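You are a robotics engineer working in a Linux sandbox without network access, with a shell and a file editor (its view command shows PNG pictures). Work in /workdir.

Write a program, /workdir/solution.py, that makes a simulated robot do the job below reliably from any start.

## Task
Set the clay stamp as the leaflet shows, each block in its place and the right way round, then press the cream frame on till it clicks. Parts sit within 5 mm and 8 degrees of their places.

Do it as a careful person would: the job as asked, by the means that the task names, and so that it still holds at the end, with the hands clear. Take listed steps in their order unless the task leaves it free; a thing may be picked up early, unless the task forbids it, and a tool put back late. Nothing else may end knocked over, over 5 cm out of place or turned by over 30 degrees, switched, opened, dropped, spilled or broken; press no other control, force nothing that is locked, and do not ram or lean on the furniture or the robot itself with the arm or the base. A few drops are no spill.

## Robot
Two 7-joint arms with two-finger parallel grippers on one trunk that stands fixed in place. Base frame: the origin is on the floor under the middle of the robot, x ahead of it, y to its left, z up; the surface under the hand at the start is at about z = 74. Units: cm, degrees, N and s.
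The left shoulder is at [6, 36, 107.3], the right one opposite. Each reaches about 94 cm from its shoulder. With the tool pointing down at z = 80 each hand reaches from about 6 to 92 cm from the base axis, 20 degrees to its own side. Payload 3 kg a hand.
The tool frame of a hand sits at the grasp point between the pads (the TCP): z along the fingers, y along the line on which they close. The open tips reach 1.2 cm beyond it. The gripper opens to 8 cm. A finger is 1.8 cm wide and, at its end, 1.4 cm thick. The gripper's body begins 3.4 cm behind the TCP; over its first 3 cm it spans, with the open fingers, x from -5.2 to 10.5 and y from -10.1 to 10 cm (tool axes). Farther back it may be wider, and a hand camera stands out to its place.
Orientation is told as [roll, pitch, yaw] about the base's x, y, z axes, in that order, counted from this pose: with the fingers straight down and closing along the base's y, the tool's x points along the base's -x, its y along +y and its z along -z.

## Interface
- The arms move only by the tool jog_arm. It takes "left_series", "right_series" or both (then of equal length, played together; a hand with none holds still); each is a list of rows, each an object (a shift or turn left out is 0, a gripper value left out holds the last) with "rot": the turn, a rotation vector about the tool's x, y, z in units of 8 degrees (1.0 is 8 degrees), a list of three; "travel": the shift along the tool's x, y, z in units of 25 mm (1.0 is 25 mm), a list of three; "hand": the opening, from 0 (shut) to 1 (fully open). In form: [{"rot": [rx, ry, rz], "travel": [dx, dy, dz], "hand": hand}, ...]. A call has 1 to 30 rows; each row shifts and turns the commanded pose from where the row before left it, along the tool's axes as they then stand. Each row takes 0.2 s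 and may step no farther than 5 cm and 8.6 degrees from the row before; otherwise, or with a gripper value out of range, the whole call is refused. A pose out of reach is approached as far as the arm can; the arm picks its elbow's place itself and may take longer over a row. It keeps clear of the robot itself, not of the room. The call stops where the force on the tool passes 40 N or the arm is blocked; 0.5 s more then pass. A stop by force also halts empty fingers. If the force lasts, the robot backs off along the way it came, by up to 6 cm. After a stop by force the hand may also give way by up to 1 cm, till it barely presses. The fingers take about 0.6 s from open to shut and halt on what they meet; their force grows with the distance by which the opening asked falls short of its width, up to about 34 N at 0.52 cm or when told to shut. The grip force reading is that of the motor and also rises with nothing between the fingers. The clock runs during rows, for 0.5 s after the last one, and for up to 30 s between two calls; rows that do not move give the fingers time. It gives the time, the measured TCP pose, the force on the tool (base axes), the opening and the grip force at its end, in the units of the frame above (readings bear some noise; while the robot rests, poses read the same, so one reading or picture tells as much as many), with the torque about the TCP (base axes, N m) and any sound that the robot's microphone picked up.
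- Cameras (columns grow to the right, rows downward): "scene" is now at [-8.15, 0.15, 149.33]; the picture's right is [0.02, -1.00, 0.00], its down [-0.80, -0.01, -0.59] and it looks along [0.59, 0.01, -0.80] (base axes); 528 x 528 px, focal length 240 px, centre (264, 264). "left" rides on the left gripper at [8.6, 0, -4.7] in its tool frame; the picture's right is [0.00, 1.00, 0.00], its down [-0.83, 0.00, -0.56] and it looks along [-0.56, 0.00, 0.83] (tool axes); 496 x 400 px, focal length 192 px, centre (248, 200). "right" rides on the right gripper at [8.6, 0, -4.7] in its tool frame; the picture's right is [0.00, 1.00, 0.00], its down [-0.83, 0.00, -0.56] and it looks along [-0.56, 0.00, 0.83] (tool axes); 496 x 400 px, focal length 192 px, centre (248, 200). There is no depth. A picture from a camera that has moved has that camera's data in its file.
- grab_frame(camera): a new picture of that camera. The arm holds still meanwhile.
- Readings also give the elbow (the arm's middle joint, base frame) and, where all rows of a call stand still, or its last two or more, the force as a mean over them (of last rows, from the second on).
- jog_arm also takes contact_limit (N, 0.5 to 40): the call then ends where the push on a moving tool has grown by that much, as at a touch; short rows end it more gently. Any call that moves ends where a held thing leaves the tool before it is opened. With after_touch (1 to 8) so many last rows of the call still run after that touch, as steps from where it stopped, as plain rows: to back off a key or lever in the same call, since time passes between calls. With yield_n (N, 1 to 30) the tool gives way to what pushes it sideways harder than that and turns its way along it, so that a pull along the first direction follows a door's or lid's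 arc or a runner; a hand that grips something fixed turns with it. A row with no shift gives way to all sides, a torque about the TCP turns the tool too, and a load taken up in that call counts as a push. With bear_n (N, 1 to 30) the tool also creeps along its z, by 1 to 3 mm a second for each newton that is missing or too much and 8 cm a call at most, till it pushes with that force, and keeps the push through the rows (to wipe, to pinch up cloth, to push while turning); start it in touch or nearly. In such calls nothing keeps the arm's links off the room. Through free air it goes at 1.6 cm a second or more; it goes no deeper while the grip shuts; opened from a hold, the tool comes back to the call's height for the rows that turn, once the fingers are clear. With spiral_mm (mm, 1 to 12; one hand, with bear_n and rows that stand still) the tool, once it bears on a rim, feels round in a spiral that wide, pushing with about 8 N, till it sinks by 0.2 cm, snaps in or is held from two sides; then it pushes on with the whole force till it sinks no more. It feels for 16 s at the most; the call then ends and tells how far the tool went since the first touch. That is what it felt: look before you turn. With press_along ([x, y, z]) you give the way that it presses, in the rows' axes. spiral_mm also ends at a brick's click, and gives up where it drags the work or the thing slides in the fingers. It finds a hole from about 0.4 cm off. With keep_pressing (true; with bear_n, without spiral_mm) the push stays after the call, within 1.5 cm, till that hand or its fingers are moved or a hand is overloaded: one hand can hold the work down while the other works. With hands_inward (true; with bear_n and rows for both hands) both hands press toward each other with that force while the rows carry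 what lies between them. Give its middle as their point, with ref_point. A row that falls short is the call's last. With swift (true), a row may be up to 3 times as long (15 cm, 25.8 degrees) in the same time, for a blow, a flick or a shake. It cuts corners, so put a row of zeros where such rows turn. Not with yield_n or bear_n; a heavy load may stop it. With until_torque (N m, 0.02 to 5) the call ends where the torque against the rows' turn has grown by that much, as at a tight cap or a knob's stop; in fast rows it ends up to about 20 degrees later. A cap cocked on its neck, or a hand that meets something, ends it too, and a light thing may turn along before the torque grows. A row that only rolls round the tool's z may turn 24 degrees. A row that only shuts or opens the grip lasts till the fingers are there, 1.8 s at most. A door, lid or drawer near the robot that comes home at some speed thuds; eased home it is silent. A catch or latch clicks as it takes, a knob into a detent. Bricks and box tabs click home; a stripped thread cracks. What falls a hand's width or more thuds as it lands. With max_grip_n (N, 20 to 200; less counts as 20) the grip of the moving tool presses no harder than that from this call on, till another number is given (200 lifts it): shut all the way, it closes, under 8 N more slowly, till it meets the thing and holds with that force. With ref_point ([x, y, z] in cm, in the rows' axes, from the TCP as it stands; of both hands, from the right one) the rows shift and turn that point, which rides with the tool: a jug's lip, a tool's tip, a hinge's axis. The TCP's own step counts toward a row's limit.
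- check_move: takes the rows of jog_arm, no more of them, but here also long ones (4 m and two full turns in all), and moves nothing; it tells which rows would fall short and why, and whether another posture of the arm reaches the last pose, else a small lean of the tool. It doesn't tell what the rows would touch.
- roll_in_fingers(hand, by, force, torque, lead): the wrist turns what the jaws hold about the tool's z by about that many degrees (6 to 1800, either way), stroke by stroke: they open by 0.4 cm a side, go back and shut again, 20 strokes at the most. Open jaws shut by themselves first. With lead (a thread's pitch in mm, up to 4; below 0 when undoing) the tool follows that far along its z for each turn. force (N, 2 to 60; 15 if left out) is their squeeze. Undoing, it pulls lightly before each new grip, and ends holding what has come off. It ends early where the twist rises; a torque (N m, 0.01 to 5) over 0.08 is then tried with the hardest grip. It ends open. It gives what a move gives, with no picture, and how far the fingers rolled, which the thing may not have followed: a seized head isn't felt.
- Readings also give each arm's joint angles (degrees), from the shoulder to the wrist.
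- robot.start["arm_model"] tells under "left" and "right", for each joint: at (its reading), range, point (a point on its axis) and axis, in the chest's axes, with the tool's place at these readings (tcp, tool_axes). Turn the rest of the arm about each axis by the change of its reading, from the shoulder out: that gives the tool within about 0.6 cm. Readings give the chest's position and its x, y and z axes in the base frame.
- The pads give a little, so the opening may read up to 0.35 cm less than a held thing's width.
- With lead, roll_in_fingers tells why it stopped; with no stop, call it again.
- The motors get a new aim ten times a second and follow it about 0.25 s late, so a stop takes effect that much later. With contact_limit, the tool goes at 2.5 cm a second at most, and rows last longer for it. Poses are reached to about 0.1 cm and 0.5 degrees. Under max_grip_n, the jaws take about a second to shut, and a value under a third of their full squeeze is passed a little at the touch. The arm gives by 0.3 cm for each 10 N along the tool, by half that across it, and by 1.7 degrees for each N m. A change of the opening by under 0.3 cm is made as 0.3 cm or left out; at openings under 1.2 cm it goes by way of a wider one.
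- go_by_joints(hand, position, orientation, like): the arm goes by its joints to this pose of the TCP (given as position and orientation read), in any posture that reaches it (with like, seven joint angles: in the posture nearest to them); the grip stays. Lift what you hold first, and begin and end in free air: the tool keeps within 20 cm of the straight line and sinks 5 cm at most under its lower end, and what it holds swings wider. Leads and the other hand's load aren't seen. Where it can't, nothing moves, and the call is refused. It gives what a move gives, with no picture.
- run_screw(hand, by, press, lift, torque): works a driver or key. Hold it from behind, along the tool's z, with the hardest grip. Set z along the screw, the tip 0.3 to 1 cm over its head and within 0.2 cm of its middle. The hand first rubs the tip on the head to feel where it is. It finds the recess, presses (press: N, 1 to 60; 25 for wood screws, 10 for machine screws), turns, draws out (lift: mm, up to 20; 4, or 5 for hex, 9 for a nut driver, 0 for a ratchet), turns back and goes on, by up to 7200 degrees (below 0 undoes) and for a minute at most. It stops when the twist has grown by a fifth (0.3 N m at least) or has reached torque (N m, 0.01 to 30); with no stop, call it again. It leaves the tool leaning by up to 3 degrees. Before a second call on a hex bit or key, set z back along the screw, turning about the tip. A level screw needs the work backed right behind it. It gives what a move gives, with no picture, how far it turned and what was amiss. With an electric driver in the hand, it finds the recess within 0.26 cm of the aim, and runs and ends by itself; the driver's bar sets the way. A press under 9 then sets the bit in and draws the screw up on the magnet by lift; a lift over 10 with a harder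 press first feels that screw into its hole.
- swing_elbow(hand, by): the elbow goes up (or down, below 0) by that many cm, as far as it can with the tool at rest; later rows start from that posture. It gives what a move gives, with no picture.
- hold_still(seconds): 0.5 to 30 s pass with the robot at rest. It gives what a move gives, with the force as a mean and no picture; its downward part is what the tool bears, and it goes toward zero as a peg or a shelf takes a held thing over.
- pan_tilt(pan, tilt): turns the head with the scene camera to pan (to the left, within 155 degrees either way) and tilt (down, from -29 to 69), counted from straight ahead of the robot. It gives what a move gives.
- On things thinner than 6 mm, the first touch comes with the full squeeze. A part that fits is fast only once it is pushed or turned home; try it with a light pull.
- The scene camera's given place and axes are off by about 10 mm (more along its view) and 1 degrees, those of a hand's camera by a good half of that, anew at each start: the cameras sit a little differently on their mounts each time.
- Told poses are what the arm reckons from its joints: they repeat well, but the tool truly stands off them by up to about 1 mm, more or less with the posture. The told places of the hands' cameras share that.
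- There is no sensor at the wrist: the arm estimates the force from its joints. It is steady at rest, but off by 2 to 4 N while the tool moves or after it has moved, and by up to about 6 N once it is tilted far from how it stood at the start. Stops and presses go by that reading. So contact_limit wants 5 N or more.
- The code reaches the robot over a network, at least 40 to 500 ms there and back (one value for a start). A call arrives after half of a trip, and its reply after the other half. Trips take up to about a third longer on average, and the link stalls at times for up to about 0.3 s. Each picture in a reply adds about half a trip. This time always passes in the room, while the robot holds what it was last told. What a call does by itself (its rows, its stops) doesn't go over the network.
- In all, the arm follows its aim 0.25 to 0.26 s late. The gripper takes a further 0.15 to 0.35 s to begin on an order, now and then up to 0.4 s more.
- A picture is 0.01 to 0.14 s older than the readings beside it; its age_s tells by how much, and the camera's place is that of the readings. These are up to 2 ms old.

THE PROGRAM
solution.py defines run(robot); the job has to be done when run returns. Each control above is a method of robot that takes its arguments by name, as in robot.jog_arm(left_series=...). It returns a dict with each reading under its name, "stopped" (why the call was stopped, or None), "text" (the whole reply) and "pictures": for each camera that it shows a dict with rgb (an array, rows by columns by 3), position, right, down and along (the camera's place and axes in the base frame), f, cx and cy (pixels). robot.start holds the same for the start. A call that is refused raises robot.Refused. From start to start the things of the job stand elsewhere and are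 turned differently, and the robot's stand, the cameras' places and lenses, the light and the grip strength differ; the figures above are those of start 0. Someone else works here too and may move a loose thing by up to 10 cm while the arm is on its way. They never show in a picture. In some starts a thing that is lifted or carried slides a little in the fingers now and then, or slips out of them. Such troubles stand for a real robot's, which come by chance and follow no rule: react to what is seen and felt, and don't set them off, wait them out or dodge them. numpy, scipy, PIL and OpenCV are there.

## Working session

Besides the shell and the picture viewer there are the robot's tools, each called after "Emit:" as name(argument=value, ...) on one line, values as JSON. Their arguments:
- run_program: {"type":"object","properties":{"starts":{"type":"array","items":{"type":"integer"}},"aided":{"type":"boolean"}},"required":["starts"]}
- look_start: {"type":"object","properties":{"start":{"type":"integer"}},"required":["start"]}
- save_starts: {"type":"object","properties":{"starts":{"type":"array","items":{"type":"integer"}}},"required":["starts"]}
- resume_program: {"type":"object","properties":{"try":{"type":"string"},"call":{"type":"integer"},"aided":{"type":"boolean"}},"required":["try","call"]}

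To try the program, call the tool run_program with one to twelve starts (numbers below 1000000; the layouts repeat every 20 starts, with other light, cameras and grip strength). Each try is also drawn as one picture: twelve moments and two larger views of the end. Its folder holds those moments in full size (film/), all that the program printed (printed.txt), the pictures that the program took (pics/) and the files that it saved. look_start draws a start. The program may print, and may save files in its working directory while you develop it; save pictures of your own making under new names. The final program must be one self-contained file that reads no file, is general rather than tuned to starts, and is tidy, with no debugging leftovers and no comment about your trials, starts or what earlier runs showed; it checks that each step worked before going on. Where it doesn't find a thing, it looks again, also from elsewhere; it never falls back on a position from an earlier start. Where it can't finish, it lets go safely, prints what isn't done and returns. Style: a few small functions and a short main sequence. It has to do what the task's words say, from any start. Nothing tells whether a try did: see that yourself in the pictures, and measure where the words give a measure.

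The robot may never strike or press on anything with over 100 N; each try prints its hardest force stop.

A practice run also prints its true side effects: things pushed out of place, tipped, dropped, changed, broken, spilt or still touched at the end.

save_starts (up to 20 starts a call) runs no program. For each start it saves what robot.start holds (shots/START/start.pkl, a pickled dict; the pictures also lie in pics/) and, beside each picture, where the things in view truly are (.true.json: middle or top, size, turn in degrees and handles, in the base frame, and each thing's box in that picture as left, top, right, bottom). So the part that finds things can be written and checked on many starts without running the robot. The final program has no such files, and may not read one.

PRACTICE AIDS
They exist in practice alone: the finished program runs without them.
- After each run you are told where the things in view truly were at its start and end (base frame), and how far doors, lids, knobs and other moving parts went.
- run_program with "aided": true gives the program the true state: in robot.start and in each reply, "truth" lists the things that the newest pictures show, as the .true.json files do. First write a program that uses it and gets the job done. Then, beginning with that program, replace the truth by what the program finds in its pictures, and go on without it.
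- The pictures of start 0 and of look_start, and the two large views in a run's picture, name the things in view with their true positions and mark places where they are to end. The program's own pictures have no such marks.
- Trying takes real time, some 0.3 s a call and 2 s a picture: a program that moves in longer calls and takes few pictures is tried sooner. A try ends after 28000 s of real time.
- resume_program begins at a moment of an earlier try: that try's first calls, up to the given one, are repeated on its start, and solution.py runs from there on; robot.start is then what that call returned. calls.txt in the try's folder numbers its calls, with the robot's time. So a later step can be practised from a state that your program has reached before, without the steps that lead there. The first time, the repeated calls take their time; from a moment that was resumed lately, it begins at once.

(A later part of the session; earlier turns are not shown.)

```bash
cd /workdir; python3 -c "
from PIL import Image, ImageDraw
import json, numpy as np
for k in range(0,20,4):
    W=Image.new('RGB',(1600,1280))
    for i in range(4):
        s=k+i
        im=Image.open(f'shots/{s}/pics/000_scene.png')
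        th=json.load(open(f'shots/{s}/pics/000_scene.true.json'))['things']
        b=np.array([t['box'] for t in th]); cx=(b[:,0].min()+b[:,2].max())//2; cy=(b[:,1].min()+b[:,3].max())//2-30
        c=im.crop((cx-125,cy-100,cx+125,cy+100)).resize((800,640),Image.LANCZOS)
        ImageDraw.Draw(c).text((5,5),str(s),fill='red')
        W.paste(c,((i%2)*800,(i//2)*640))
    W.save(f'tmp/ov{k}.png')
"; cat tmp/truth.txt | sed -n 70,300p
```

```text
    steel stamp bed [40.1, 12.2, 75.6] [23.2, 6.0, 3.2] -154.0 0 [74.0, 77.2]
5 [58.28, 24.81, 101.29] [53.37, -19.54, 103.42] [-0.0, -0.02, 107.3] [-4.0, 49.7] 191.7 232.4
    bud vase [94.5, 34.0, 80.0] [7.2, 6.8, 12.1] -90.0 0 [74.0, 86.1]
    clay candle seat [69.7, 60.2, 76.1] [4.7, 4.7, 2.2] -90.0 0 [75.0, 77.3]
    frame rest [72.0, -6.2, 74.6] [15.0, 6.8, 1.2] -82.0 0 [74.0, 75.2]
    keeper frame [72.0, -6.2, 75.8] [23.2, 5.0, 1.2] -82.0 0 [75.2, 76.4]
    letter block [47.7, 31.8, 75.6] [1.8, 3.0, 3.2] -62.0 0 [74.0, 77.1]
    letter block [48.8, -12.5, 75.6] [1.8, 3.0, 3.2] -87.0 0 [74.0, 77.2]
    letter block [49.5, 0.6, 75.6] [1.8, 3.0, 3.2] 23.0 0 [74.0, 77.1]
    letter block [52.4, -22.3, 75.6] [1.8, 3.0, 3.2] 149.0 0 [74.0, 77.2]
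    letter block [57.4, -29.7, 75.6] [1.8, 3.0, 3.2] -87.0 0 [74.0, 77.1]
    letter block [60.4, 16.2, 75.6] [1.8, 3.0, 3.2] -5.0 0 [74.0, 77.1]
    letter block [67.0, -36.0, 75.6] [1.8, 3.0, 3.2] -137.0 0 [74.0, 77.1]
    letter block [76.0, 21.6, 75.6] [1.8, 3.0, 3.2] 77.0 0 [74.0, 77.2]
    small clay petal [62.8, 62.8, 77.5] [3.6, 2.6, 6.1] -90.0 4 [74.4, 80.6]
    star block [47.1, -32.7, 75.6] [1.8, 3.0, 3.2] -156.0 0 [74.0, 77.1]
    star block [64.0, 22.3, 75.6] [1.8, 3.0, 3.2] -34.0 0 [74.0, 77.1]
    steel stamp bed [57.5, -6.7, 75.6] [23.2, 6.0, 3.2] 89.0 0 [74.0, 77.2]
6 [49.96, 16.42, 107.09] [56.44, -29.3, 104.53] [0.0, 0.0, 107.3] [-2.6, 39.3] 191.7 250.6
    frame rest [73.2, -17.1, 74.6] [15.0, 6.8, 1.2] -64.0 0 [74.0, 75.2]
    keeper frame [74.4, -18.2, 75.8] [23.2, 5.0, 1.2] -93.0 0 [75.2, 76.4]
    letter block [47.5, -41.5, 75.6] [1.8, 3.0, 3.2] -54.0 0 [74.0, 77.1]
    letter block [55.3, 13.0, 75.6] [1.8, 3.0, 3.2] 32.0 0 [74.0, 77.1]
    letter block [61.2, -19.3, 75.6] [1.8, 3.0, 3.2] -161.0 0 [74.0, 77.1]
    letter block [68.3, -34.8, 75.6] [1.8, 3.0, 3.2] -149.0 0 [74.0, 77.2]
    letter block [68.6, -41.1, 75.6] [1.8, 3.0, 3.2] -117.0 0 [74.0, 77.1]
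    letter block [68.8, 2.7, 75.6] [1.8, 3.0, 3.2] -101.0 0 [74.0, 77.1]
    letter block [75.6, 26.6, 75.6] [1.8, 3.0, 3.2] 178.0 0 [74.0, 77.1]
    letter block [78.2, 11.8, 75.6] [1.8, 3.0, 3.2] 122.0 0 [74.0, 77.2]
    star block [59.8, -34.6, 75.6] [1.8, 3.0, 3.2] -137.0 0 [74.0, 77.1]
    star block [72.5, 7.7, 75.6] [1.8, 3.0, 3.2] 54.0 0 [74.0, 77.1]
    steel stamp bed [50.5, -8.9, 75.6] [23.2, 6.0, 3.2] 72.0 0 [74.0, 77.2]
7 [56.6, 28.03, 100.39] [61.91, -30.84, 98.32] [0.0, 0.01, 107.3] [-3.7, 54.5] 191.7 215.1
    frame rest [79.8, 4.6, 74.6] [15.0, 6.8, 1.2] -97.0 0 [74.0, 75.2]
    keeper frame [79.8, 4.6, 75.8] [23.2, 5.0, 1.2] -97.0 0 [75.2, 76.4]
    letter block [55.4, 24.9, 75.6] [1.8, 3.0, 3.2] -150.0 0 [74.0, 77.1]
    letter block [59.0, -20.3, 75.6] [1.8, 3.0, 3.2] -118.0 0 [74.0, 77.2]
    letter block [64.2, 10.7, 75.6] [1.8, 3.0, 3.2] -5.0 0 [74.0, 77.1]
    letter block [66.8, -40.8, 75.6] [1.8, 3.0, 3.2] -33.0 0 [74.0, 77.1]
    letter block [67.9, -29.7, 75.6] [1.8, 3.0, 3.2] 59.0 0 [74.0, 77.1]
    letter block [72.5, 6.9, 75.6] [1.8, 3.0, 3.2] 161.0 0 [74.0, 77.1]
    letter block [73.0, -15.1, 75.6] [1.8, 3.0, 3.2] -151.0 0 [74.0, 77.2]
    letter block [79.5, 29.2, 75.6] [1.8, 3.0, 3.2] 88.0 0 [74.0, 77.2]
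    star block [47.8, -20.4, 75.6] [1.8, 3.0, 3.2] -15.0 0 [74.0, 77.1]
    star block [73.0, 20.3, 75.6] [1.8, 3.0, 3.2] 141.0 0 [74.0, 77.1]
    steel stamp bed [60.4, -3.5, 75.6] [23.2, 6.0, 3.2] -168.0 0 [74.0, 77.2]
8 [51.49, 20.66, 102.68] [57.21, -14.25, 102.68] [-0.0, 0.01, 107.29] [0.9, 47.9] 191.7 204.0
    frame rest [81.3, -2.6, 74.6] [15.0, 6.8, 1.2] -94.0 0 [74.0, 75.2]
    keeper frame [81.3, -2.6, 75.8] [23.2, 5.0, 1.2] -94.0 0 [75.2, 76.4]
    letter block [56.9, 11.8, 75.6] [1.8, 3.0, 3.2] -174.0 0 [74.0, 77.1]
    letter block [59.4, -23.9, 75.6] [1.8, 3.0, 3.2] -175.0 0 [74.0, 77.2]
    letter block [61.3, -29.4, 75.6] [1.8, 3.0, 3.2] -162.0 0 [74.0, 77.1]
    letter block [65.5, 28.2, 75.6] [1.8, 3.0, 3.2] -27.0 0 [74.0, 77.1]
    letter block [65.7, -24.2, 75.6] [1.8, 3.0, 3.2] -122.0 0 [74.0, 77.2]
    letter block [70.6, 35.6, 75.6] [1.8, 3.0, 3.2] 163.0 0 [74.0, 77.1]
    letter block [72.0, -28.5, 75.6] [1.8, 3.0, 3.2] -64.0 0 [74.0, 77.1]
    letter block [75.8, 23.6, 75.6] [1.8, 3.0, 3.2] 81.0 0 [74.0, 77.2]
    star block [60.7, -18.7, 75.6] [1.8, 3.0, 3.2] 72.0 0 [74.0, 77.1]
    star block [73.8, 13.9, 75.6] [1.8, 3.0, 3.2] -77.0 0 [74.0, 77.1]
    steel stamp bed [57.3, -8.9, 75.6] [23.2, 6.0, 3.2] 11.0 0 [74.0, 77.2]
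9 [42.37, 29.95, 102.99] [48.18, -5.79, 103.74] [0.0, 0.01, 107.3] [2.6, 39.2] 191.7 223.8
    frame rest [71.9, -0.1, 74.6] [15.0, 6.8, 1.2] -92.0 0 [74.0, 75.2]
    keeper frame [71.9, -0.1, 75.8] [23.2, 5.0, 1.2] -92.0 0 [75.2, 76.4]
    letter block [47.2, -28.0, 75.6] [1.8, 3.0, 3.2] 97.0 0 [74.0, 77.1]
    letter block [47.9, -5.6, 75.6] [1.8, 3.0, 3.2] 42.0 0 [74.0, 77.1]
    letter block [53.2, 25.8, 75.6] [1.8, 3.0, 3.2] -37.0 0 [74.0, 77.1]
    letter block [55.9, 35.8, 75.6] [1.8, 3.0, 3.2] -69.0 0 [74.0, 77.1]
    letter block [58.5, 19.4, 75.6] [1.8, 3.0, 3.2] -178.0 0 [74.0, 77.1]
    letter block [67.9, -17.6, 75.6] [1.8, 3.0, 3.2] 45.0 0 [74.0, 77.1]
    letter block [70.5, -28.1, 75.6] [1.8, 3.0, 3.2] -116.0 0 [74.0, 77.1]
    letter block [72.5, 42.4, 75.6] [1.8, 3.0, 3.2] 17.0 0 [74.0, 77.1]
    star block [59.8, -22.5, 75.6] [1.8, 3.0, 3.2] 162.0 0 [74.0, 77.1]
    star block [67.2, 18.6, 75.6] [1.8, 3.0, 3.2] -177.0 0 [74.0, 77.1]
    steel stamp bed [59.0, 0.8, 75.6] [23.2, 6.0, 3.2] 105.0 0 [74.0, 77.2]
10 [59.16, 22.79, 100.7] [54.36, -17.07, 107.73] [-0.0, -0.0, 107.3] [1.1, 51.6] 191.7 235.9
    keeper frame [80.4, -5.9, 75.8] [23.2, 5.0, 1.2] 84.0 0 [75.2, 76.4]
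    letter block [51.9, 21.6, 75.6] [1.8, 3.0, 3.2] -45.0 0 [74.0, 77.1]
    letter block [55.9, -32.6, 75.6] [1.8, 3.0, 3.2] 124.0 0 [74.0, 77.1]
    letter block [60.0, -20.6, 75.6] [1.8, 3.0, 3.2] -82.0 0 [74.0, 77.2]
    letter block [60.1, 2.0, 75.6] [1.8, 3.0, 3.2] -105.0 0 [74.0, 77.1]
    letter block [62.8, 21.3, 75.6] [1.8, 3.0, 3.2] 119.0 0 [74.0, 77.1]
    letter block [75.1, -24.5, 75.6] [1.8, 3.0, 3.2] -112.0 0 [74.0, 77.1]
    letter block [76.4, 20.5, 75.6] [1.8, 3.0, 3.2] -64.0 0 [74.0, 77.1]
    letter block [81.8, -22.2, 75.6] [1.8, 3.0, 3.2] -138.0 0 [74.0, 77.1]
    star block [76.1, -33.5, 75.6] [1.8, 3.0, 3.2] -54.0 0 [74.0, 77.1]
    star block [78.0, 10.3, 75.6] [1.8, 3.0, 3.2] 123.0 0 [74.0, 77.1]
    steel stamp bed [68.8, -6.6, 75.6] [23.2, 6.0, 3.2] 101.0 0 [74.0, 77.2]
11 [54.02, 19.51, 103.26] [53.18, -28.35, 104.74] [0.01, 0.01, 107.3] [3.2, 56.0] 191.7 205.0
    frame rest [59.2, -9.4, 74.6] [15.0, 6.8, 1.2] -68.0 0 [74.0, 75.2]
    keeper frame [62.9, -9.3, 75.3] [23.2, 5.0, 1.2] 104.0 18 [74.0, 76.7]
    letter block [49.2, 20.3, 75.6] [1.8, 3.0, 3.2] -164.0 0 [74.0, 77.1]
    letter block [52.2, 14.8, 75.6] [1.8, 3.0, 3.2] -56.0 0 [74.0, 77.1]
    letter block [53.5, -21.0, 75.6] [1.8, 3.0, 3.2] -155.0 0 [74.0, 77.2]
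    letter block [54.4, -39.9, 75.6] [1.8, 3.0, 3.2] -7.0 0 [74.0, 77.1]
    letter block [55.8, -30.5, 75.6] [1.8, 3.0, 3.2] 112.0 0 [74.0, 77.1]
    letter block [58.8, 32.9, 75.6] [1.8, 3.0, 3.2] -6.0 0 [74.0, 77.1]
    letter block [65.2, 18.3, 75.6] [1.8, 3.0, 3.2] 6.0 0 [74.0, 77.1]
    letter block [67.6, -42.2, 75.6] [1.8, 3.0, 3.2] 174.0 0 [74.0, 77.1]
    star block [49.7, -26.6, 75.6] [1.8, 3.0, 3.2] -112.0 0 [74.0, 77.1]
    star block [68.4, 12.6, 75.6] [1.8, 3.0, 3.2] 4.0 0 [74.0, 77.1]
    steel stamp bed [38.4, -11.9, 75.6] [23.2, 6.0, 3.2] -114.0 0 [74.0, 77.2]
12 [54.27, 15.32, 104.21] [58.79, -22.34, 102.46] [0.0, -0.0, 107.3] [-7.3, 46.7] 191.7 219.3
    frame rest [82.6, -6.7, 74.6] [15.0, 6.8, 1.2] -91.0 0 [74.0, 75.2]
    keeper frame [82.6, -6.7, 75.8] [23.2, 5.0, 1.2] -91.0 0 [75.2, 76.4]
    letter block [55.3, 9.5, 75.6] [1.8, 3.0, 3.2] 49.0 0 [74.0, 77.1]
    letter block [58.3, -37.2, 75.6] [1.8, 3.0, 3.2] -127.0 0 [74.0, 77.1]
    letter block [65.8, -20.2, 75.6] [1.8, 3.0, 3.2] -76.0 0 [74.0, 77.1]
    letter block [66.9, 18.8, 75.6] [1.8, 3.0, 3.2] -41.0 0 [74.0, 77.1]
    letter block [69.1, 3.7, 75.6] [1.8, 3.0, 3.2] -21.0 0 [74.0, 77.1]
    letter block [71.8, -25.1, 75.6] [1.8, 3.0, 3.2] 63.0 0 [74.0, 77.1]
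    letter block [72.8, -30.9, 75.6] [1.8, 3.0, 3.2] -44.0 0 [74.0, 77.1]
    letter block [74.8, 11.9, 75.6] [1.8, 3.0, 3.2] -65.0 0 [74.0, 77.1]
    star block [64.3, -35.8, 75.6] [1.8, 3.0, 3.2] -140.0 0 [74.0, 77.1]
    star block [81.4, 12.8, 75.6] [1.8, 3.0, 3.2] -80.0 0 [74.0, 77.1]
    steel stamp bed [61.4, -10.2, 75.6] [23.2, 6.0, 3.2] 12.0 0 [74.0, 77.2]
13 [48.48, 32.09, 107.22] [51.77, -9.84, 100.54] [0.0, 0.01, 107.31] [-1.8, 49.0] 191.7 249.7
    frame rest [66.5, 1.7, 74.6] [15.0, 6.8, 1.2] -111.0 0 [74.0, 75.2]
    keeper frame [66.5, 1.7, 75.8] [23.2, 5.0, 1.2] -111.0 0 [75.2, 76.4]
    letter block [42.4, -7.8, 75.6] [1.8, 3.0, 3.2] -55.0 0 [74.0, 77.1]
    letter block [43.4, 14.2, 75.6] [1.8, 3.0, 3.2] 8.0 0 [74.0, 77.1]
    letter block [43.9, 35.3, 75.6] [1.8, 3.0, 3.2] -140.0 0 [74.0, 77.1]
    letter block [45.8, -34.9, 75.6] [1.8, 3.0, 3.2] -23.0 0 [74.0, 77.1]
    letter block [53.8, -28.9, 75.6] [1.8, 3.0, 3.2] 15.0 0 [74.0, 77.1]
    letter block [60.3, 31.5, 75.6] [1.8, 3.0, 3.2] -97.0 0 [74.0, 77.1]
    letter block [61.1, 25.1, 75.6] [1.8, 3.0, 3.2] 151.0 0 [74.0, 77.1]
    letter block [63.2, -30.7, 75.6] [1.8, 3.0, 3.2] 40.0 0 [74.0, 77.1]
    stamp leaflet [89.6, -11.7, 87.3] [42.0, 19.3, 26.5] -80.0 0 [74.0, 100.5]
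    star block [48.1, -28.2, 75.6] [1.8, 3.0, 3.2] -90.0 0 [74.0, 77.1]
    star block [64.4, 18.0, 75.6] [1.8, 3.0, 3.2] -28.0 0 [74.0, 77.1]
    steel stamp bed [51.5, 1.7, 75.6] [23.2, 6.0, 3.2] 101.0 0 [74.0, 77.2]
14 [58.35, 20.93, 104.81] [55.6, -17.25, 107.95] [0.01, 0.0, 107.3] [1.3, 47.7] 191.7 219.0
    frame rest [68.9, -2.9, 74.6] [15.0, 6.8, 1.2] -102.0 0 [74.0, 75.2]
    keeper frame [68.9, -2.9, 75.8] [23.2, 5.0, 1.2] -102.0 0 [75.2, 76.4]
    letter block [46.7, 10.4, 75.6] [1.8, 3.0, 3.2] -35.0 0 [74.0, 77.1]
    letter block [48.4, 33.5, 75.6] [1.8, 3.0, 3.2] 50.0 0 [74.0, 77.1]
    letter block [51.4, -24.0, 75.6] [1.8, 3.0, 3.2] 4.0 0 [74.0, 77.1]
    letter block [60.0, 10.7, 75.6] [1.8, 3.0, 3.2] -3.0 0 [74.0, 77.1]
    letter block [60.5, 23.9, 75.6] [1.8, 3.0, 3.2] 68.0 0 [74.0, 77.2]
    letter block [61.2, -32.7, 75.6] [1.8, 3.0, 3.2] -171.0 0 [74.0, 77.1]
    letter block [64.5, -42.5, 75.6] [1.8, 3.0, 3.2] -129.0 0 [74.0, 77.1]
    letter block [69.4, -24.2, 75.6] [1.8, 3.0, 3.2] -157.0 0 [74.0, 77.2]
    stamp leaflet [88.0, -9.8, 87.3] [42.0, 19.3, 26.5] -92.0 0 [74.0, 100.5]
    star block [56.4, 16.7, 75.6] [1.8, 3.0, 3.2] 159.0 0 [74.0, 77.1]
    star block [60.9, -27.6, 75.6] [1.8, 3.0, 3.2] -120.0 0 [74.0, 77.1]
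    steel stamp bed [50.7, -4.7, 75.6] [23.2, 6.0, 3.2] 128.0 0 [74.0, 77.2]
15 [55.76, 37.03, 99.69] [58.31, -17.17, 101.84] [-0.0, -0.0, 107.3] [5.3, 48.7] 191.7 224.7
    clay candle seat [74.7, 65.2, 76.1] [4.7, 4.7, 2.2] -90.0 0 [75.0, 77.3]
    frame rest [73.0, -1.0, 74.6] [15.0, 6.8, 1.2] -90.0 0 [74.0, 75.2]
    keeper frame [70.3, -3.1, 75.8] [23.2, 5.0, 1.2] 101.0 0 [75.2, 76.4]
    letter block [49.6, 27.1, 75.6] [1.8, 3.0, 3.2] 32.0 0 [74.0, 77.1]
    letter block [54.7, -18.3, 75.6] [1.8, 3.0, 3.2] 107.0 0 [74.0, 77.1]
    letter block [60.6, -8.4, 75.6] [1.8, 3.0, 3.2] -129.0 0 [74.0, 77.2]
    letter block [60.8, -22.6, 75.6] [1.8, 3.0, 3.2] -7.0 0 [74.0, 77.1]
    letter block [61.9, 15.7, 75.6] [1.8, 3.0, 3.2] 27.0 0 [74.0, 77.1]
    letter block [66.5, -31.8, 75.6] [1.8, 3.0, 3.2] -96.0 0 [74.0, 77.1]
    letter block [72.1, 11.9, 75.6] [1.8, 3.0, 3.2] -14.0 0 [74.0, 77.1]
    letter block [75.8, 22.2, 75.6] [1.8, 3.0, 3.2] -2.0 0 [74.0, 77.1]
    small clay petal [67.8, 67.8, 77.5] [3.6, 2.6, 6.1] -90.0 4 [74.4, 80.6]
    stamp leaflet [89.8, -3.3, 87.3] [42.0, 19.3, 26.5] -88.0 0 [74.0, 100.5]
    star block [61.0, -27.6, 75.6] [1.8, 3.0, 3.2] -132.0 0 [74.0, 77.1]
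    star block [68.4, 22.3, 75.6] [1.8, 3.0, 3.2] -61.0 0 [74.0, 77.1]
    steel stamp bed [45.5, 0.6, 75.6] [23.2, 6.0, 3.2] 15.0 0 [74.0, 77.2]
16 [63.33, 23.7, 101.07] [63.2, -27.01, 106.3] [-0.01, -0.0, 107.29] [-9.4, 53.8] 191.7 197.2
    bud vase [99.5, 34.0, 80.0] [7.2, 6.8, 12.1] -90.0 0 [74.0, 86.1]
    frame rest [73.0, -6.0, 74.6] [15.0, 6.8, 1.2] -90.0 0 [74.0, 75.2]
    keeper frame [73.0, -6.0, 75.8] [23.2, 5.0, 1.2] -90.0 0 [75.2, 76.4]
    letter block [42.1, -35.4, 75.6] [1.8, 3.0, 3.2] 163.0 0 [74.0, 77.1]
    letter block [56.5, 24.2, 75.6] [1.8, 3.0, 3.2] 21.0 0 [74.0, 77.1]
    letter block [59.2, -20.1, 75.6] [1.8, 3.0, 3.2] -117.0 0 [74.0, 77.2]
    letter block [61.6, 9.4, 75.6] [1.8, 3.0, 3.2] 23.0 0 [74.0, 77.1]
    letter block [62.7, 19.7, 75.6] [1.8, 3.0, 3.2] 65.0 0 [74.0, 77.1]
    letter block [66.6, 5.4, 75.6] [1.8, 3.0, 3.2] 60.0 0 [74.0, 77.1]
    letter block [75.4, -28.5, 75.6] [1.8, 3.0, 3.2] 141.0 0 [74.0, 77.2]
    letter block [81.1, -30.3, 75.6] [1.8, 3.0, 3.2] 143.0 0 [74.0, 77.1]
    stamp leaflet [89.9, 6.9, 87.3] [42.0, 19.3, 26.5] -96.0 0 [74.0, 100.5]
    star block [47.6, -22.3, 75.6] [1.8, 3.0, 3.2] -78.0 0 [74.0, 77.1]
    star block [68.1, 15.5, 75.6] [1.8, 3.0, 3.2] -154.0 0 [74.0, 77.1]
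    steel stamp bed [55.8, -4.8, 75.6] [23.2, 6.0, 3.2] 161.0 0 [74.0, 77.2]
17 [46.12, 39.35, 107.17] [47.97, -7.16, 100.4] [-0.01, 0.01, 107.29] [10.2, 48.5] 191.7 208.6
    frame rest [67.9, 7.3, 74.6] [15.0, 6.8, 1.2] -73.0 0 [74.0, 75.2]
    keeper frame [64.9, 3.9, 75.6] [23.2, 5.0, 1.2] -77.0 15 [74.0, 77.2]
    letter block [38.8, 32.1, 75.6] [1.8, 3.0, 3.2] -60.0 0 [74.0, 77.1]
    letter block [41.8, -17.7, 75.6] [1.8, 3.0, 3.2] 92.0 0 [74.0, 77.1]
    letter block [51.9, 29.1, 75.6] [1.8, 3.0, 3.2] -39.0 0 [74.0, 77.1]
    letter block [55.3, -15.1, 75.6] [1.8, 3.0, 3.2] 175.0 0 [74.0, 77.2]
    letter block [55.5, -7.8, 75.6] [1.8, 3.0, 3.2] -55.0 0 [74.0, 77.1]
    letter block [60.3, 24.3, 75.6] [1.8, 3.0, 3.2] 159.0 0 [74.0, 77.1]
    letter block [64.0, 34.1, 75.6] [1.8, 3.0, 3.2] 104.0 0 [74.0, 77.2]
    letter block [72.8, -16.0, 75.6] [1.8, 3.0, 3.2] -51.0 0 [74.0, 77.1]
    star block [44.9, -21.7, 75.6] [1.8, 3.0, 3.2] -173.0 0 [74.0, 77.1]
    star block [70.6, 19.7, 75.6] [1.8, 3.0, 3.2] -79.0 0 [74.0, 77.1]
    steel stamp bed [47.8, 7.8, 75.6] [23.2, 6.0, 3.2] -60.0 0 [74.0, 77.2]
18 [55.5, 22.8, 103.51] [57.37, -32.59, 105.96] [-0.0, 0.02, 107.29] [-10.4, 36.7] 191.7 229.8
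    keeper frame [76.5, -4.8, 75.8] [23.2, 5.0, 1.2] -82.0 0 [75.2, 76.4]
    letter block [52.2, -34.0, 75.6] [1.8, 3.0, 3.2] -73.0 0 [74.0, 77.1]
    letter block [57.0, -0.7, 75.6] [1.8, 3.0, 3.2] -76.0 0 [74.0, 77.1]
    letter block [59.4, 7.2, 75.6] [1.8, 3.0, 3.2] 118.0 0 [74.0, 77.2]
    letter block [62.5, -27.0, 75.6] [1.8, 3.0, 3.2] -65.0 0 [74.0, 77.2]
    letter block [63.1, 25.2, 75.6] [1.8, 3.0, 3.2] -127.0 0 [74.0, 77.1]
    letter block [64.0, 12.5, 75.6] [1.8, 3.0, 3.2] -135.0 0 [74.0, 77.1]
    letter block [67.7, -29.6, 75.6] [1.8, 3.0, 3.2] -87.0 0 [74.0, 77.1]
    letter block [76.6, -39.3, 75.6] [1.8, 3.0, 3.2] -90.0 0 [74.0, 77.1]
    star block [48.7, -28.4, 75.6] [1.8, 3.0, 3.2] -20.0 0 [74.0, 77.1]
    star block [71.1, 13.5, 75.6] [1.8, 3.0, 3.2] 6.0 0 [74.0, 77.1]
    steel stamp bed [57.4, -16.5, 75.6] [23.2, 6.0, 3.2] 174.0 0 [74.0, 77.2]
19 [50.0, 17.97, 104.13] [65.42, -21.51, 108.18] [0.01, 0.0, 107.29] [-7.9, 51.7] 191.7 229.5
    frame rest [68.0, -6.0, 74.6] [15.0, 6.8, 1.2] -90.0 0 [74.0, 75.2]
    keeper frame [70.2, -6.0, 75.8] [23.2, 5.0, 1.2] 82.0 0 [75.2, 76.4]
    letter block [46.5, 11.6, 75.6] [1.8, 3.0, 3.2] -157.0 0 [74.0, 77.1]
    letter block [50.8, -15.3, 75.6] [1.8, 3.0, 3.2] -77.0 0 [74.0, 77.2]
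    letter block [55.8, 18.5, 75.6] [1.8, 3.0, 3.2] 115.0 0 [74.0, 77.1]
    letter block [55.9, -38.8, 75.6] [1.8, 3.0, 3.2] -122.0 0 [74.0, 77.1]
    letter block [59.9, 4.2, 75.6] [1.8, 3.0, 3.2] -74.0 0 [74.0, 77.1]
    letter block [61.2, -29.3, 75.6] [1.8, 3.0, 3.2] -79.0 0 [74.0, 77.1]
    letter block [67.6, -34.3, 75.6] [1.8, 3.0, 3.2] 168.0 0 [74.0, 77.1]
    letter block [67.9, 26.6, 75.6] [1.8, 3.0, 3.2] 88.0 0 [74.0, 77.2]
    stamp leaflet [90.4, -6.4, 87.3] [42.0, 19.3, 26.5] -91.0 0 [74.0, 100.5]
    star block [60.7, -19.7, 75.6] [1.8, 3.0, 3.2] -114.0 0 [74.0, 77.1]
    star block [74.6, 12.9, 75.6] [1.8, 3.0, 3.2] -86.0 0 [74.0, 77.1]
    steel stamp bed [43.5, -5.0, 75.6] [23.2, 6.0, 3.2] -175.0 0 [74.0, 77.2]Traceback (most recent call last):
  File "<string>", line 10, in <module>
    b=np.array([t['box'] for t in th]); cx=(b[:,0].min()+b[:,2].max())//2; cy=(b[:,1].min()+b[:,3].max())//2-30
                ~^^^^^^^
KeyError: 'box'
```

View /workdir/tmp/ov0.png

```text
The path /workdir/tmp/ov0.png does not exist. Please provide a valid path.
```

View /workdir/tmp/ov4.png

```text
The path /workdir/tmp/ov4.png does not exist. Please provide a valid path.
```

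```bash
cd /workdir; python3 -c "
from PIL import Image, ImageDraw
import json, numpy as np
for k in range(0,20,4):
    W=Image.new('RGB',(1600,1280))
    for i in range(4):
        s=k+i
        im=Image.open(f'shots/{s}/pics/000_scene.png')
        th=json.load(open(f'shots/{s}/pics/000_scene.true.json'))['things']
        b=np.array([t['box'] for t in th if 'box' in t and ('block' in t['name'] or 'frame' in t['name'] or 'bed' in t['name'])]); cx=(b[:,0].min()+b[:,2].max())//2; cy=(b[:,1].min()+b[:,3].max())//2-30
        c=im.crop((cx-125,cy-100,cx+125,cy+100)).resize((800,640),Image.LANCZOS)
        ImageDraw.Draw(c).text((5,5),str(s),fill='red')
        W.paste(c,((i%2)*800,(i//2)*640))
    W.save(f'tmp/ov{k}.png')
"; grep -h leaflet shots/1/pics/*.true.json | head -3 | cut -c1-3000
```

```text
{"time_s": 0.0, "things": [{"name": "steel stamp bed", "centre": [61.7, -4.9, 75.6], "size": [23.2, 6.0, 3.2], "yaw": -126.0, "tilt": 0, "foot_top_z": [74.0, 77.2], "box": [52, 158, 170, 230]}, {"name": "star block", "centre": [71.6, 12.3, 75.6], "size": [1.8, 3.0, 3.2], "yaw": 40.0, "tilt": 0, "foot_top_z": [74.0, 77.1], "box": [191, 223, 205, 238]}, {"name": "letter block", "centre": [68.5, -27.1, 75.6], "size": [1.8, 3.0, 3.2], "yaw": -135.0, "tilt": 0, "foot_top_z": [74.0, 77.1], "box": [25, 213, 46, 230]}, {"name": "letter block", "centre": [57.1, 14.7, 75.6], "size": [1.8, 3.0, 3.2], "yaw": -123.0, "tilt": 0, "foot_top_z": [74.0, 77.1], "box": [192, 170, 207, 189]}, {"name": "letter block", "centre": [71.6, -38.0, 75.6], "size": [1.8, 3.0, 3.2], "yaw": 0.0, "tilt": 0, "foot_top_z": [74.0, 77.1], "box": [0, 225, 13, 237]}, {"name": "letter block", "centre": [87.5, 11.8, 75.6], "size": [1.8, 3.0, 3.2], "yaw": 23.0, "tilt": 0, "foot_top_z": [74.0, 77.1], "box": [198, 263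, 211, 276]}, {"name": "letter block", "centre": [63.0, -25.0, 75.6], "size": [1.8, 3.0, 3.2], "yaw": -101.0, "tilt": 0, "foot_top_z": [74.0, 77.2], "box": [17, 194, 41, 211]}, {"name": "letter block", "centre": [57.1, 8.9, 75.6], "size": [1.8, 3.0, 3.2], "yaw": -88.0, "tilt": 0, "foot_top_z": [74.0, 77.1], "box": [164, 171, 180, 189]}, {"name": "letter block", "centre": [68.6, -19.4, 75.6], "size": [1.8, 3.0, 3.2], "yaw": 77.0, "tilt": 0, "foot_top_z": [74.0, 77.1], "box": [57, 213, 76, 230]}, {"name": "letter block", "centre": [71.8, 28.8, 75.6], "size": [1.8, 3.0, 3.2], "yaw": -117.0, "tilt": 0, "foot_top_z": [74.0, 77.1], "box": [257, 223, 269, 239]}, {"name": "star block", "centre": [50.9, -29.9, 75.6], "size": [1.8, 3.0, 3.2], "yaw": 106.0, "tilt": 0, "foot_top_z": [74.0, 77.1]}, {"name": "keeper frame", "centre": [77.5, -8.8, 75.8], "size": [23.2, 5.0, 1.2], "yaw": -95.0, "tilt": 0, "foot_top_z": [75.2, 76.4], "box": [73, 237, 168, 258]}, {"name": "frame rest", "centre": [77.5, -8.8, 74.6], "size": [15.0, 6.8, 1.2], "yaw": -95.0, "tilt": 0, "foot_top_z": [74.0, 75.2], "box": [91, 232, 155, 251]}, {"name": "stamp leaflet", "centre": [96.7, -17.4, 87.3], "size": [42.0, 19.3, 26.5], "yaw": -101.0, "tilt": 0, "foot_top_z": [74.0, 100.5], "box": [0, 257, 185, 400]}]}
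{"time_s": 0.0, "things": [{"name": "steel stamp bed", "centre": [61.7, -4.9, 75.6], "size": [23.2, 6.0, 3.2], "yaw": -126.0, "tilt": 0, "foot_top_z": [74.0, 77.2], "box": [291, 34, 413, 160]}, {"name": "star block", "centre": [71.6, 12.3, 75.6], "size": [1.8, 3.0, 3.2], "yaw": 40.0, "tilt": 0, "foot_top_z": [74.0, 77.1], "box": [416, 153, 443, 173]}, {"name": "letter block", "centre": [68.5, -27.1, 75.6], "size": [1.8, 3.0, 3.2], "yaw": -135.0, "tilt": 0, "foot_top_z": [74.0, 77.1], "box": [216, 137, 234, 158]}, {"name": "letter block", "centre": [57.1, 14.7, 75.6], "size": [1.8, 3.0, 3.2], "yaw": -123.0, "tilt": 0, "foot_top_z": [74.0, 77.1], "box": [476, 59, 496, 85]}, {"name": "letter block", "centre": [71.6, -38.0, 75.6], "size": [1.8, 3.0, 3.2], "yaw": 0.0, "tilt": 0, "foot_top_z": [74.0, 77.1], "box": [159, 157, 180, 171]}, {"name": "letter block", "centre": [87.5, 11.8, 75.6], "size": [1.8, 3.0, 3.2], "yaw": 23.0, "tilt": 0, "foot_top_z": [74.0, 77.1], "box": [383, 217, 402, 233]}, {"name": "letter block", "centre": [63.0, -25.0, 75.6], "size": [1.8, 3.0, 3.2], "yaw": -101.0, "tilt": 0, "foot_top_z": [74.0, 77.2], "box": [228, 104, 242, 126]}, {"name": "letter block", "centre": [57.1, 8.9, 75.6], "size": [1.8, 3.0, 3.2], "yaw": -88.0, "tilt": 0, "foot_top_z": [74.0, 77.1], "box": [441, 60, 478, 85]}, {"name": "letter block", "centre": [68.6, -19.4, 75.6], "size": [1.8, 3.0, 3.2], "yaw": 77.0, "tilt": 0, "foot_top_z": [74.0, 77.1], "box": [260, 137, 274, 158]}, {"name": "letter block", "centre": [71.8, 28.8, 75.6], "size": [1.8, 3.0, 3.2], "yaw": -117.0, "tilt": 0, "foot_top_z": [74.0, 77.1]}, {"name": "star block", "centre": [50.9, -29.9, 75.6], "size": [1.8, 3.0, 3.2], "yaw": 106.0, "tilt": 0, "foot_top_z": [74.0, 77.1], "box": [180, 0, 206, 36]}, {"name": "keeper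 frame", "centre": [77.5, -8.8, 75.8], "size": [23.2, 5.0, 1.2], "yaw": -95.0, "tilt": 0, "foot_top_z": [75.2, 76.4], "box": [259, 175, 375, 205]}, {"name": "frame rest", "centre": [77.5, -8.8, 74.6], "size": [15.0, 6.8, 1.2], "yaw": -95.0, "tilt": 0, "foot_top_z": [74.0, 75.2], "box": [276, 170, 355, 200]}, {"name": "stamp leaflet", "centre": [96.7, -17.4, 87.3], "size": [42.0, 19.3, 26.5], "yaw": -101.0, "tilt": 0, "foot_top_z": [74.0, 100.5], "box": [149, 209, 381, 390]}]}
{"time_s": 0.0, "things": [{"name": "steel stamp bed", "centre": [61.7, -4.9, 75.6], "size": [23.2, 6.0, 3.2], "yaw": -126.0, "tilt": 0, "foot_top_z": [74.0, 77.2], "box": [260, 228, 316, 266]}, {"name": "star block", "centre": [71.6, 12.3, 75.6], "size": [1.8, 3.0, 3.2], "yaw": 40.0, "tilt": 0, "foot_top_z": [74.0, 77.1], "box": [243, 222, 251, 231]}, {"name": "letter block", "centre": [68.5, -27.1, 75.6], "size": [1.8, 3.0, 3.2], "yaw": -135.0, "tilt": 0, "foot_top_z": [74.0, 77.1], "box": [337, 231, 346, 241]}, {"name": "letter block", "centre": [57.1, 14.7, 75.6], "size": [1.8, 3.0, 3.2], "yaw": -123.0, "tilt": 0, "foot_top_z": [74.0, 77.1], "box": [233, 247, 241, 257]}, {"name": "letter block", "centre": [71.6, -38.0, 75.6], "size": [1.8, 3.0, 3.2], "yaw": 0.0, "tilt": 0, "foot_top_z": [74.0, 77.1], "box": [363, 227, 372, 235]}, {"name": "letter block", "centre": [87.5, 11.8, 75.6], "size": [1.8, 3.0, 3.2], "yaw": 23.0, "tilt": 0, "foot_top_z": [74.0, 77.1], "box": [248, 199, 255, 207]}, {"name": "letter block", "centre": [63.0, -25.0, 75.6], "size": [1.8, 3.0, 3.2], "yaw": -101.0, "tilt": 0, "foot_top_z": [74.0, 77.2], "box": [335, 240, 342, 250]}, {"name": "letter block", "centre": [57.1, 8.9, 75.6], "size": [1.8, 3.0, 3.2], "yaw": -88.0, "tilt": 0, "foot_top_z": [74.0, 77.1], "box": [249, 247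, 254, 257]}, {"name": "letter block", "centre": [68.6, -19.4, 75.6], "size": [1.8, 3.0, 3.2], "yaw": 77.0, "tilt": 0, "foot_top_z": [74.0, 77.1], "box": [320, 230, 326, 240]}, {"name": "letter block", "centre": [71.8, 28.8, 75.6], "size": [1.8, 3.0, 3.2], "yaw": -117.0, "tilt": 0, "foot_top_z": [74.0, 77.1], "box": [204, 220, 212, 229]}, {"name": "star block", "centre": [50.9, -29.9, 75.6], "size": [1.8, 3.0, 3.2], "yaw": 106.0, "tilt": 0, "foot_top_z": [74.0, 77.1], "box": [351, 265, 361, 276]}, {"name": "keeper frame", "centre": [77.5, -8.8, 75.8], "size": [23.2, 5.0, 1.2], "yaw": -95.0, "tilt": 0, "foot_top_z": [75.2, 76.4], "box": [270, 212, 324, 226]}, {"name": "frame rest", "centre": [77.5, -8.8, 74.6], "size": [15.0, 6.8, 1.2], "yaw": -95.0, "tilt": 0, "foot_top_z": [74.0, 75.2]}, {"name": "stamp leaflet", "centre": [96.7, -17.4, 87.3], "size": [42.0, 19.3, 26.5], "yaw": -101.0, "tilt": 0, "foot_top_z": [74.0, 100.5], "box": [267, 130, 368, 215]}]}
```

View /workdir/tmp/ov0.png

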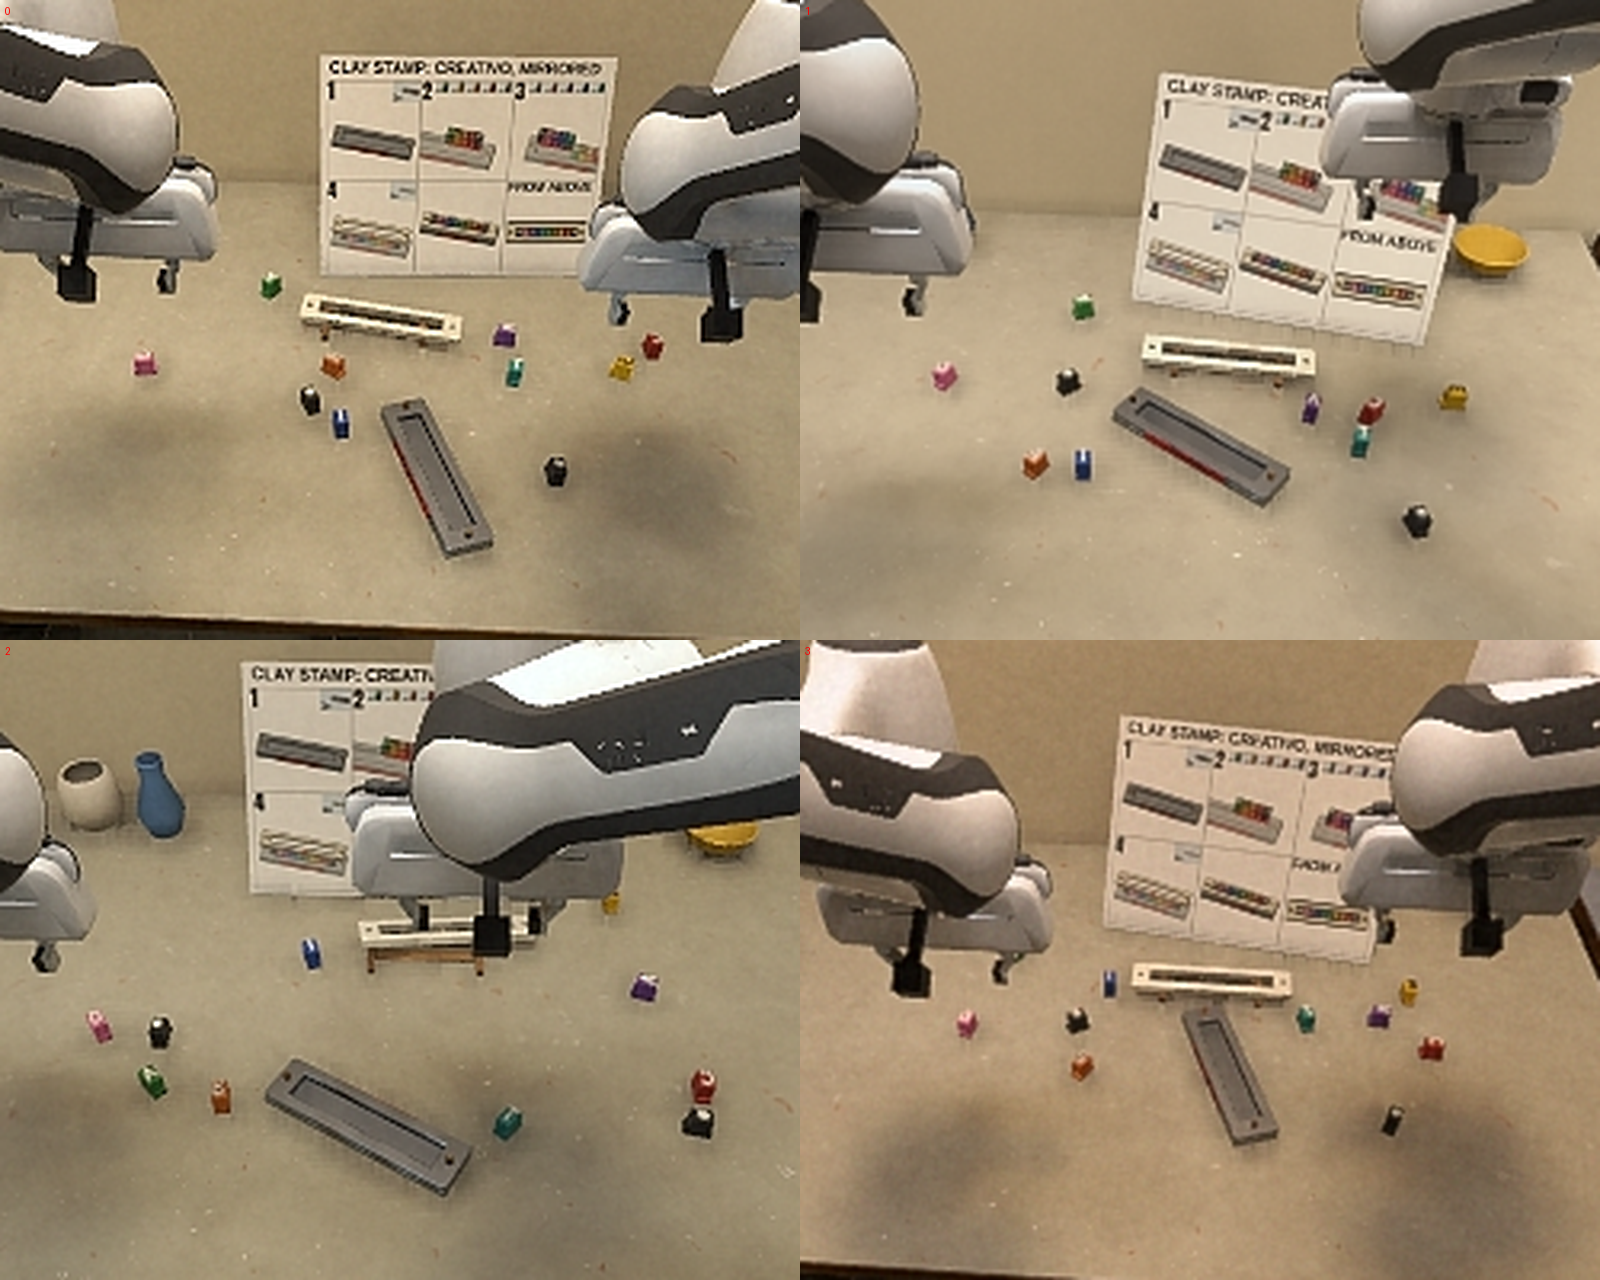

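View /workdir/tmp/ov8.png

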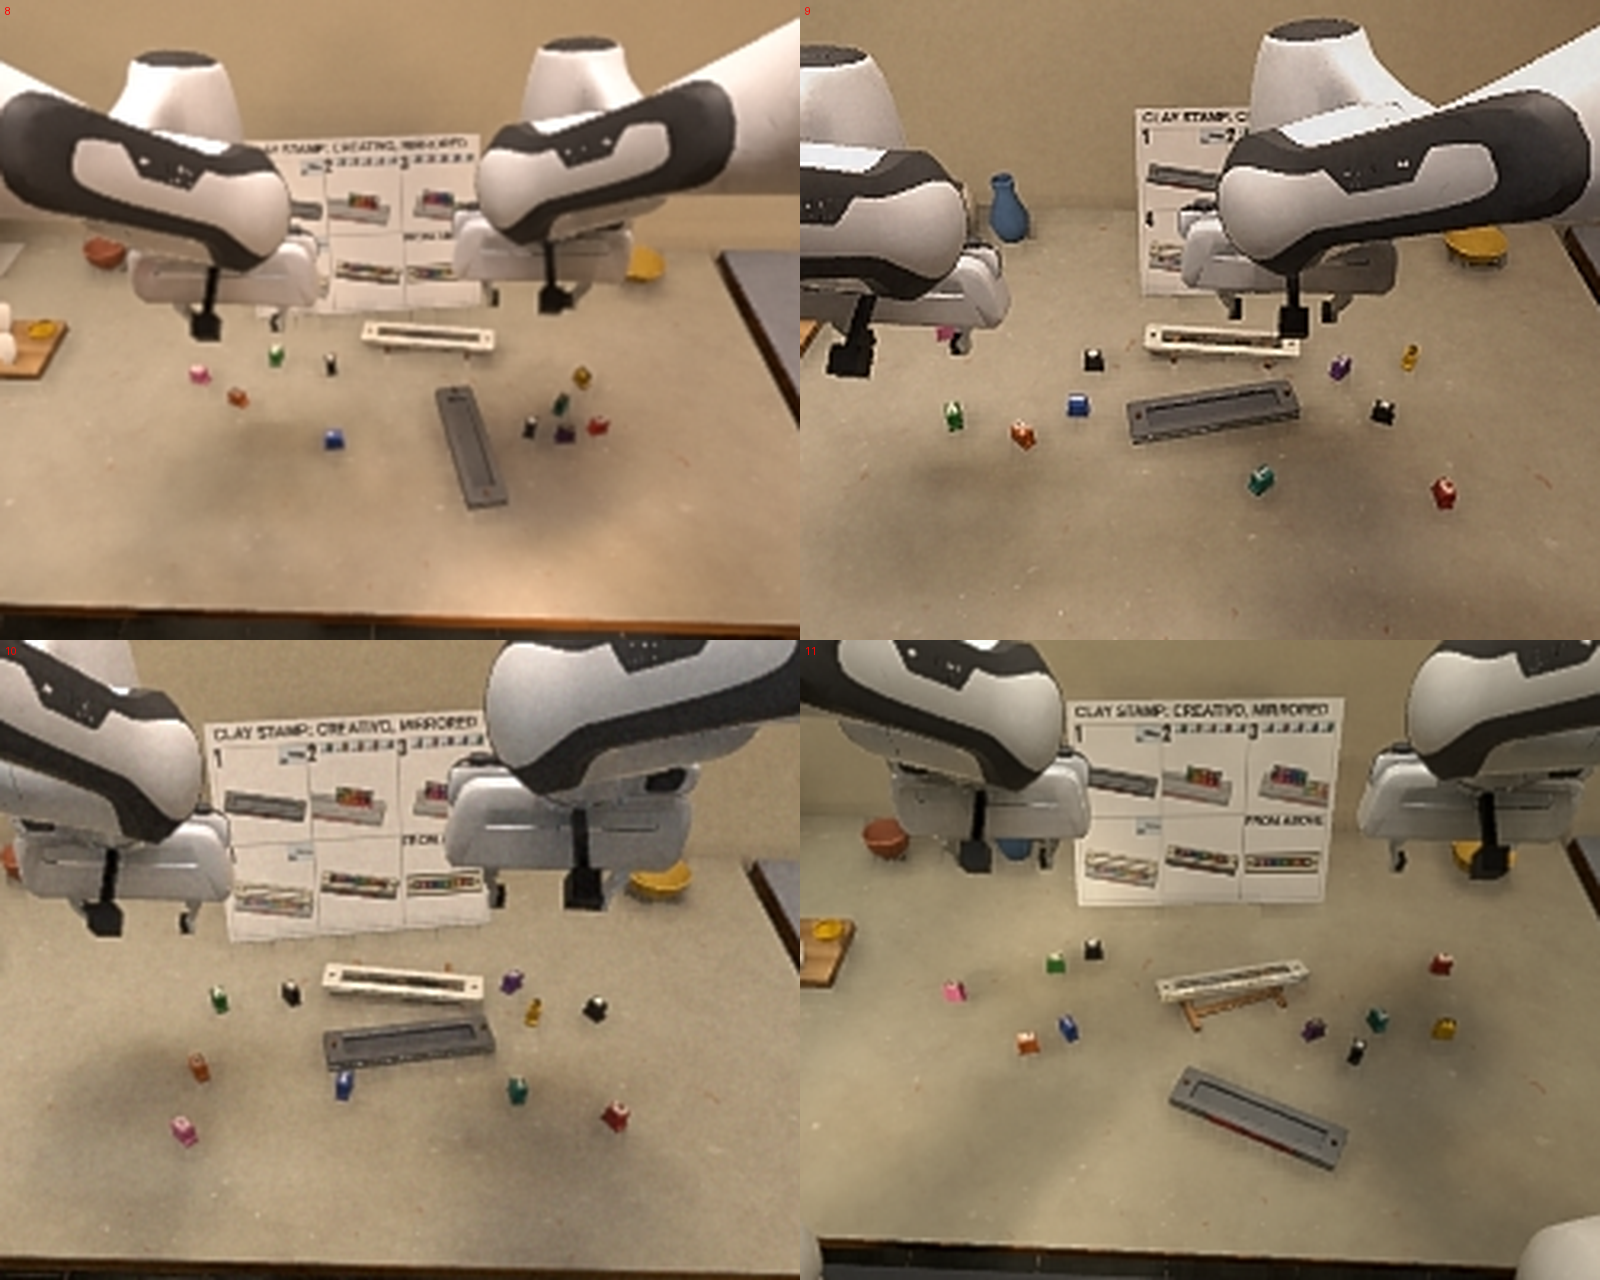

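```bash
cd /workdir; cat > lib0.py <<'EOF'
import numpy as np, pickle, cv2
from scipy.spatial.transform import Rotation as Rot
R0 = np.diag([-1., 1., -1.])
def rpy(r, p, y):
    return Rot.from_euler('xyz', [r, p, y], degrees=True).as_matrix() @ R0
class Arm:
    def __init__(s, robot, name):
        s.robot, s.name = robot, name
        s.take(robot.start)
    def take(s, r):
        s.last = r
        s.p = np.array(r[s.name + '_position'], float)
        s.R = rpy(*r[s.name + '_orientation'])
        return r
    def rows(s, p, R, step=4.5, ang=8.0, p0=None, R0_=None):
        p0 = s.p if p0 is None else p0
        Ra = s.R if R0_ is None else R0_
        rv = Rot.from_matrix(Ra.T @ R).as_rotvec()
        n = max(1, int(np.ceil(max(np.linalg.norm(p - p0) / step, np.degrees(np.linalg.norm(rv)) / ang))))
        out = []
        for i in range(n):
            out.append({'travel': list(map(float, Ra.T @ (p - p0) / n / 2.5)), 'rot': list(map(float, np.degrees(rv) / n / 8))})
            Ra = Ra @ Rot.from_rotvec(rv / n).as_matrix()
        return out
    def jog(s, rows, **k):
        for i in range(0, len(rows), 30):
            r = s.take(s.robot.jog_arm(**{s.name + '_series': rows[i:i + 30]}, **k))
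        return r
    def go(s, p, R=None, step=4.5, hand=None, **k):
        R = s.R if R is None else R
        rows = s.rows(np.array(p, float), R, step)
        if hand is not None: rows[0]['hand'] = hand
        r = s.jog(rows, **k)
        print(s.name, 'go', np.round(p, 2), '->', r[s.name + '_position'], r[s.name + '_orientation'], r[s.name+'_force'], r['stopped'], r['time_s'], list(r.get('pictures', {})))
        return r
    def pic(s):
        return s.robot.grab_frame(camera=s.name)['pictures'][s.name]
EOF
cat lib0.py > solution.py; cat >> solution.py <<'EOF'
def run(robot):
    L, R = Arm(robot, 'left'), Arm(robot, 'right')
    out = {}
    def snap(a, n):
        r = robot.grab_frame(camera=a.name); out[n] = r
    r = L.go([50, 35, 103], rpy(0, 0, 0))
    print(r['text']); print(r.keys())
    # leaflet
    R.go([72, -15, 96], rpy(0, -20, 0)); snap(R, 'leaf1')
    R.go([82, -28, 88], rpy(0, -20, 0)); snap(R, 'leaf2')
    R.go([86, -28, 84], rpy(0, -15, 0)); snap(R, 'leaf3')
    R.go([86, -15, 96], rpy(0, -25, 0)); snap(R, 'leaf4')
    R.go([86, -28, 96], rpy(0, -25, 0)); snap(R, 'leaf5')
    R.go([86, -10, 86], rpy(0, -15, 0)); snap(R, 'leaf6')
    # frame
    R.go([78, -6.4, 86], rpy(0, 0, -10)); snap(R, 'frame1')
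    R.go([77.6, -6.4, 80], rpy(0, 0, -10)); snap(R, 'frame2')
    R.go([75, -6.4, 90], rpy(0, 0, 0))
    # bed
    R.go([50.1, -12.9, 88], rpy(0, 0, 19)); snap(R, 'bed1')
    R.go([50.1, -12.9, 86], rpy(0, 0, -71)); snap(R, 'bed2')
    R.go([50.1, -12.9, 80], rpy(0, 0, -71)); snap(R, 'bed3')
    R.go([50.9, -28.1, 86], rpy(0, 0, 0))
    # star block
    R.go([50.9, -28.1, 80], rpy(0, 0, 4)); snap(R, 'star1')
    R.go([50.9, -28.1, 76.5], rpy(0, 0, 4)); snap(R, 'star2')
    R.go([50.9, -28.1, 80], rpy(0, 0, -86))
    R.go([50.9, -28.1, 76.5], rpy(0, 0, -86)); snap(R, 'star3')
    R.go([50.9, -28.1, 90], rpy(0, 0, 0))
    R.go([74, -32, 86], rpy(0, 0, 0)); snap(R, 'blocks')
    pickle.dump(out, open('explore.pkl', 'wb'))
EOF
```

```text
(no output)
```

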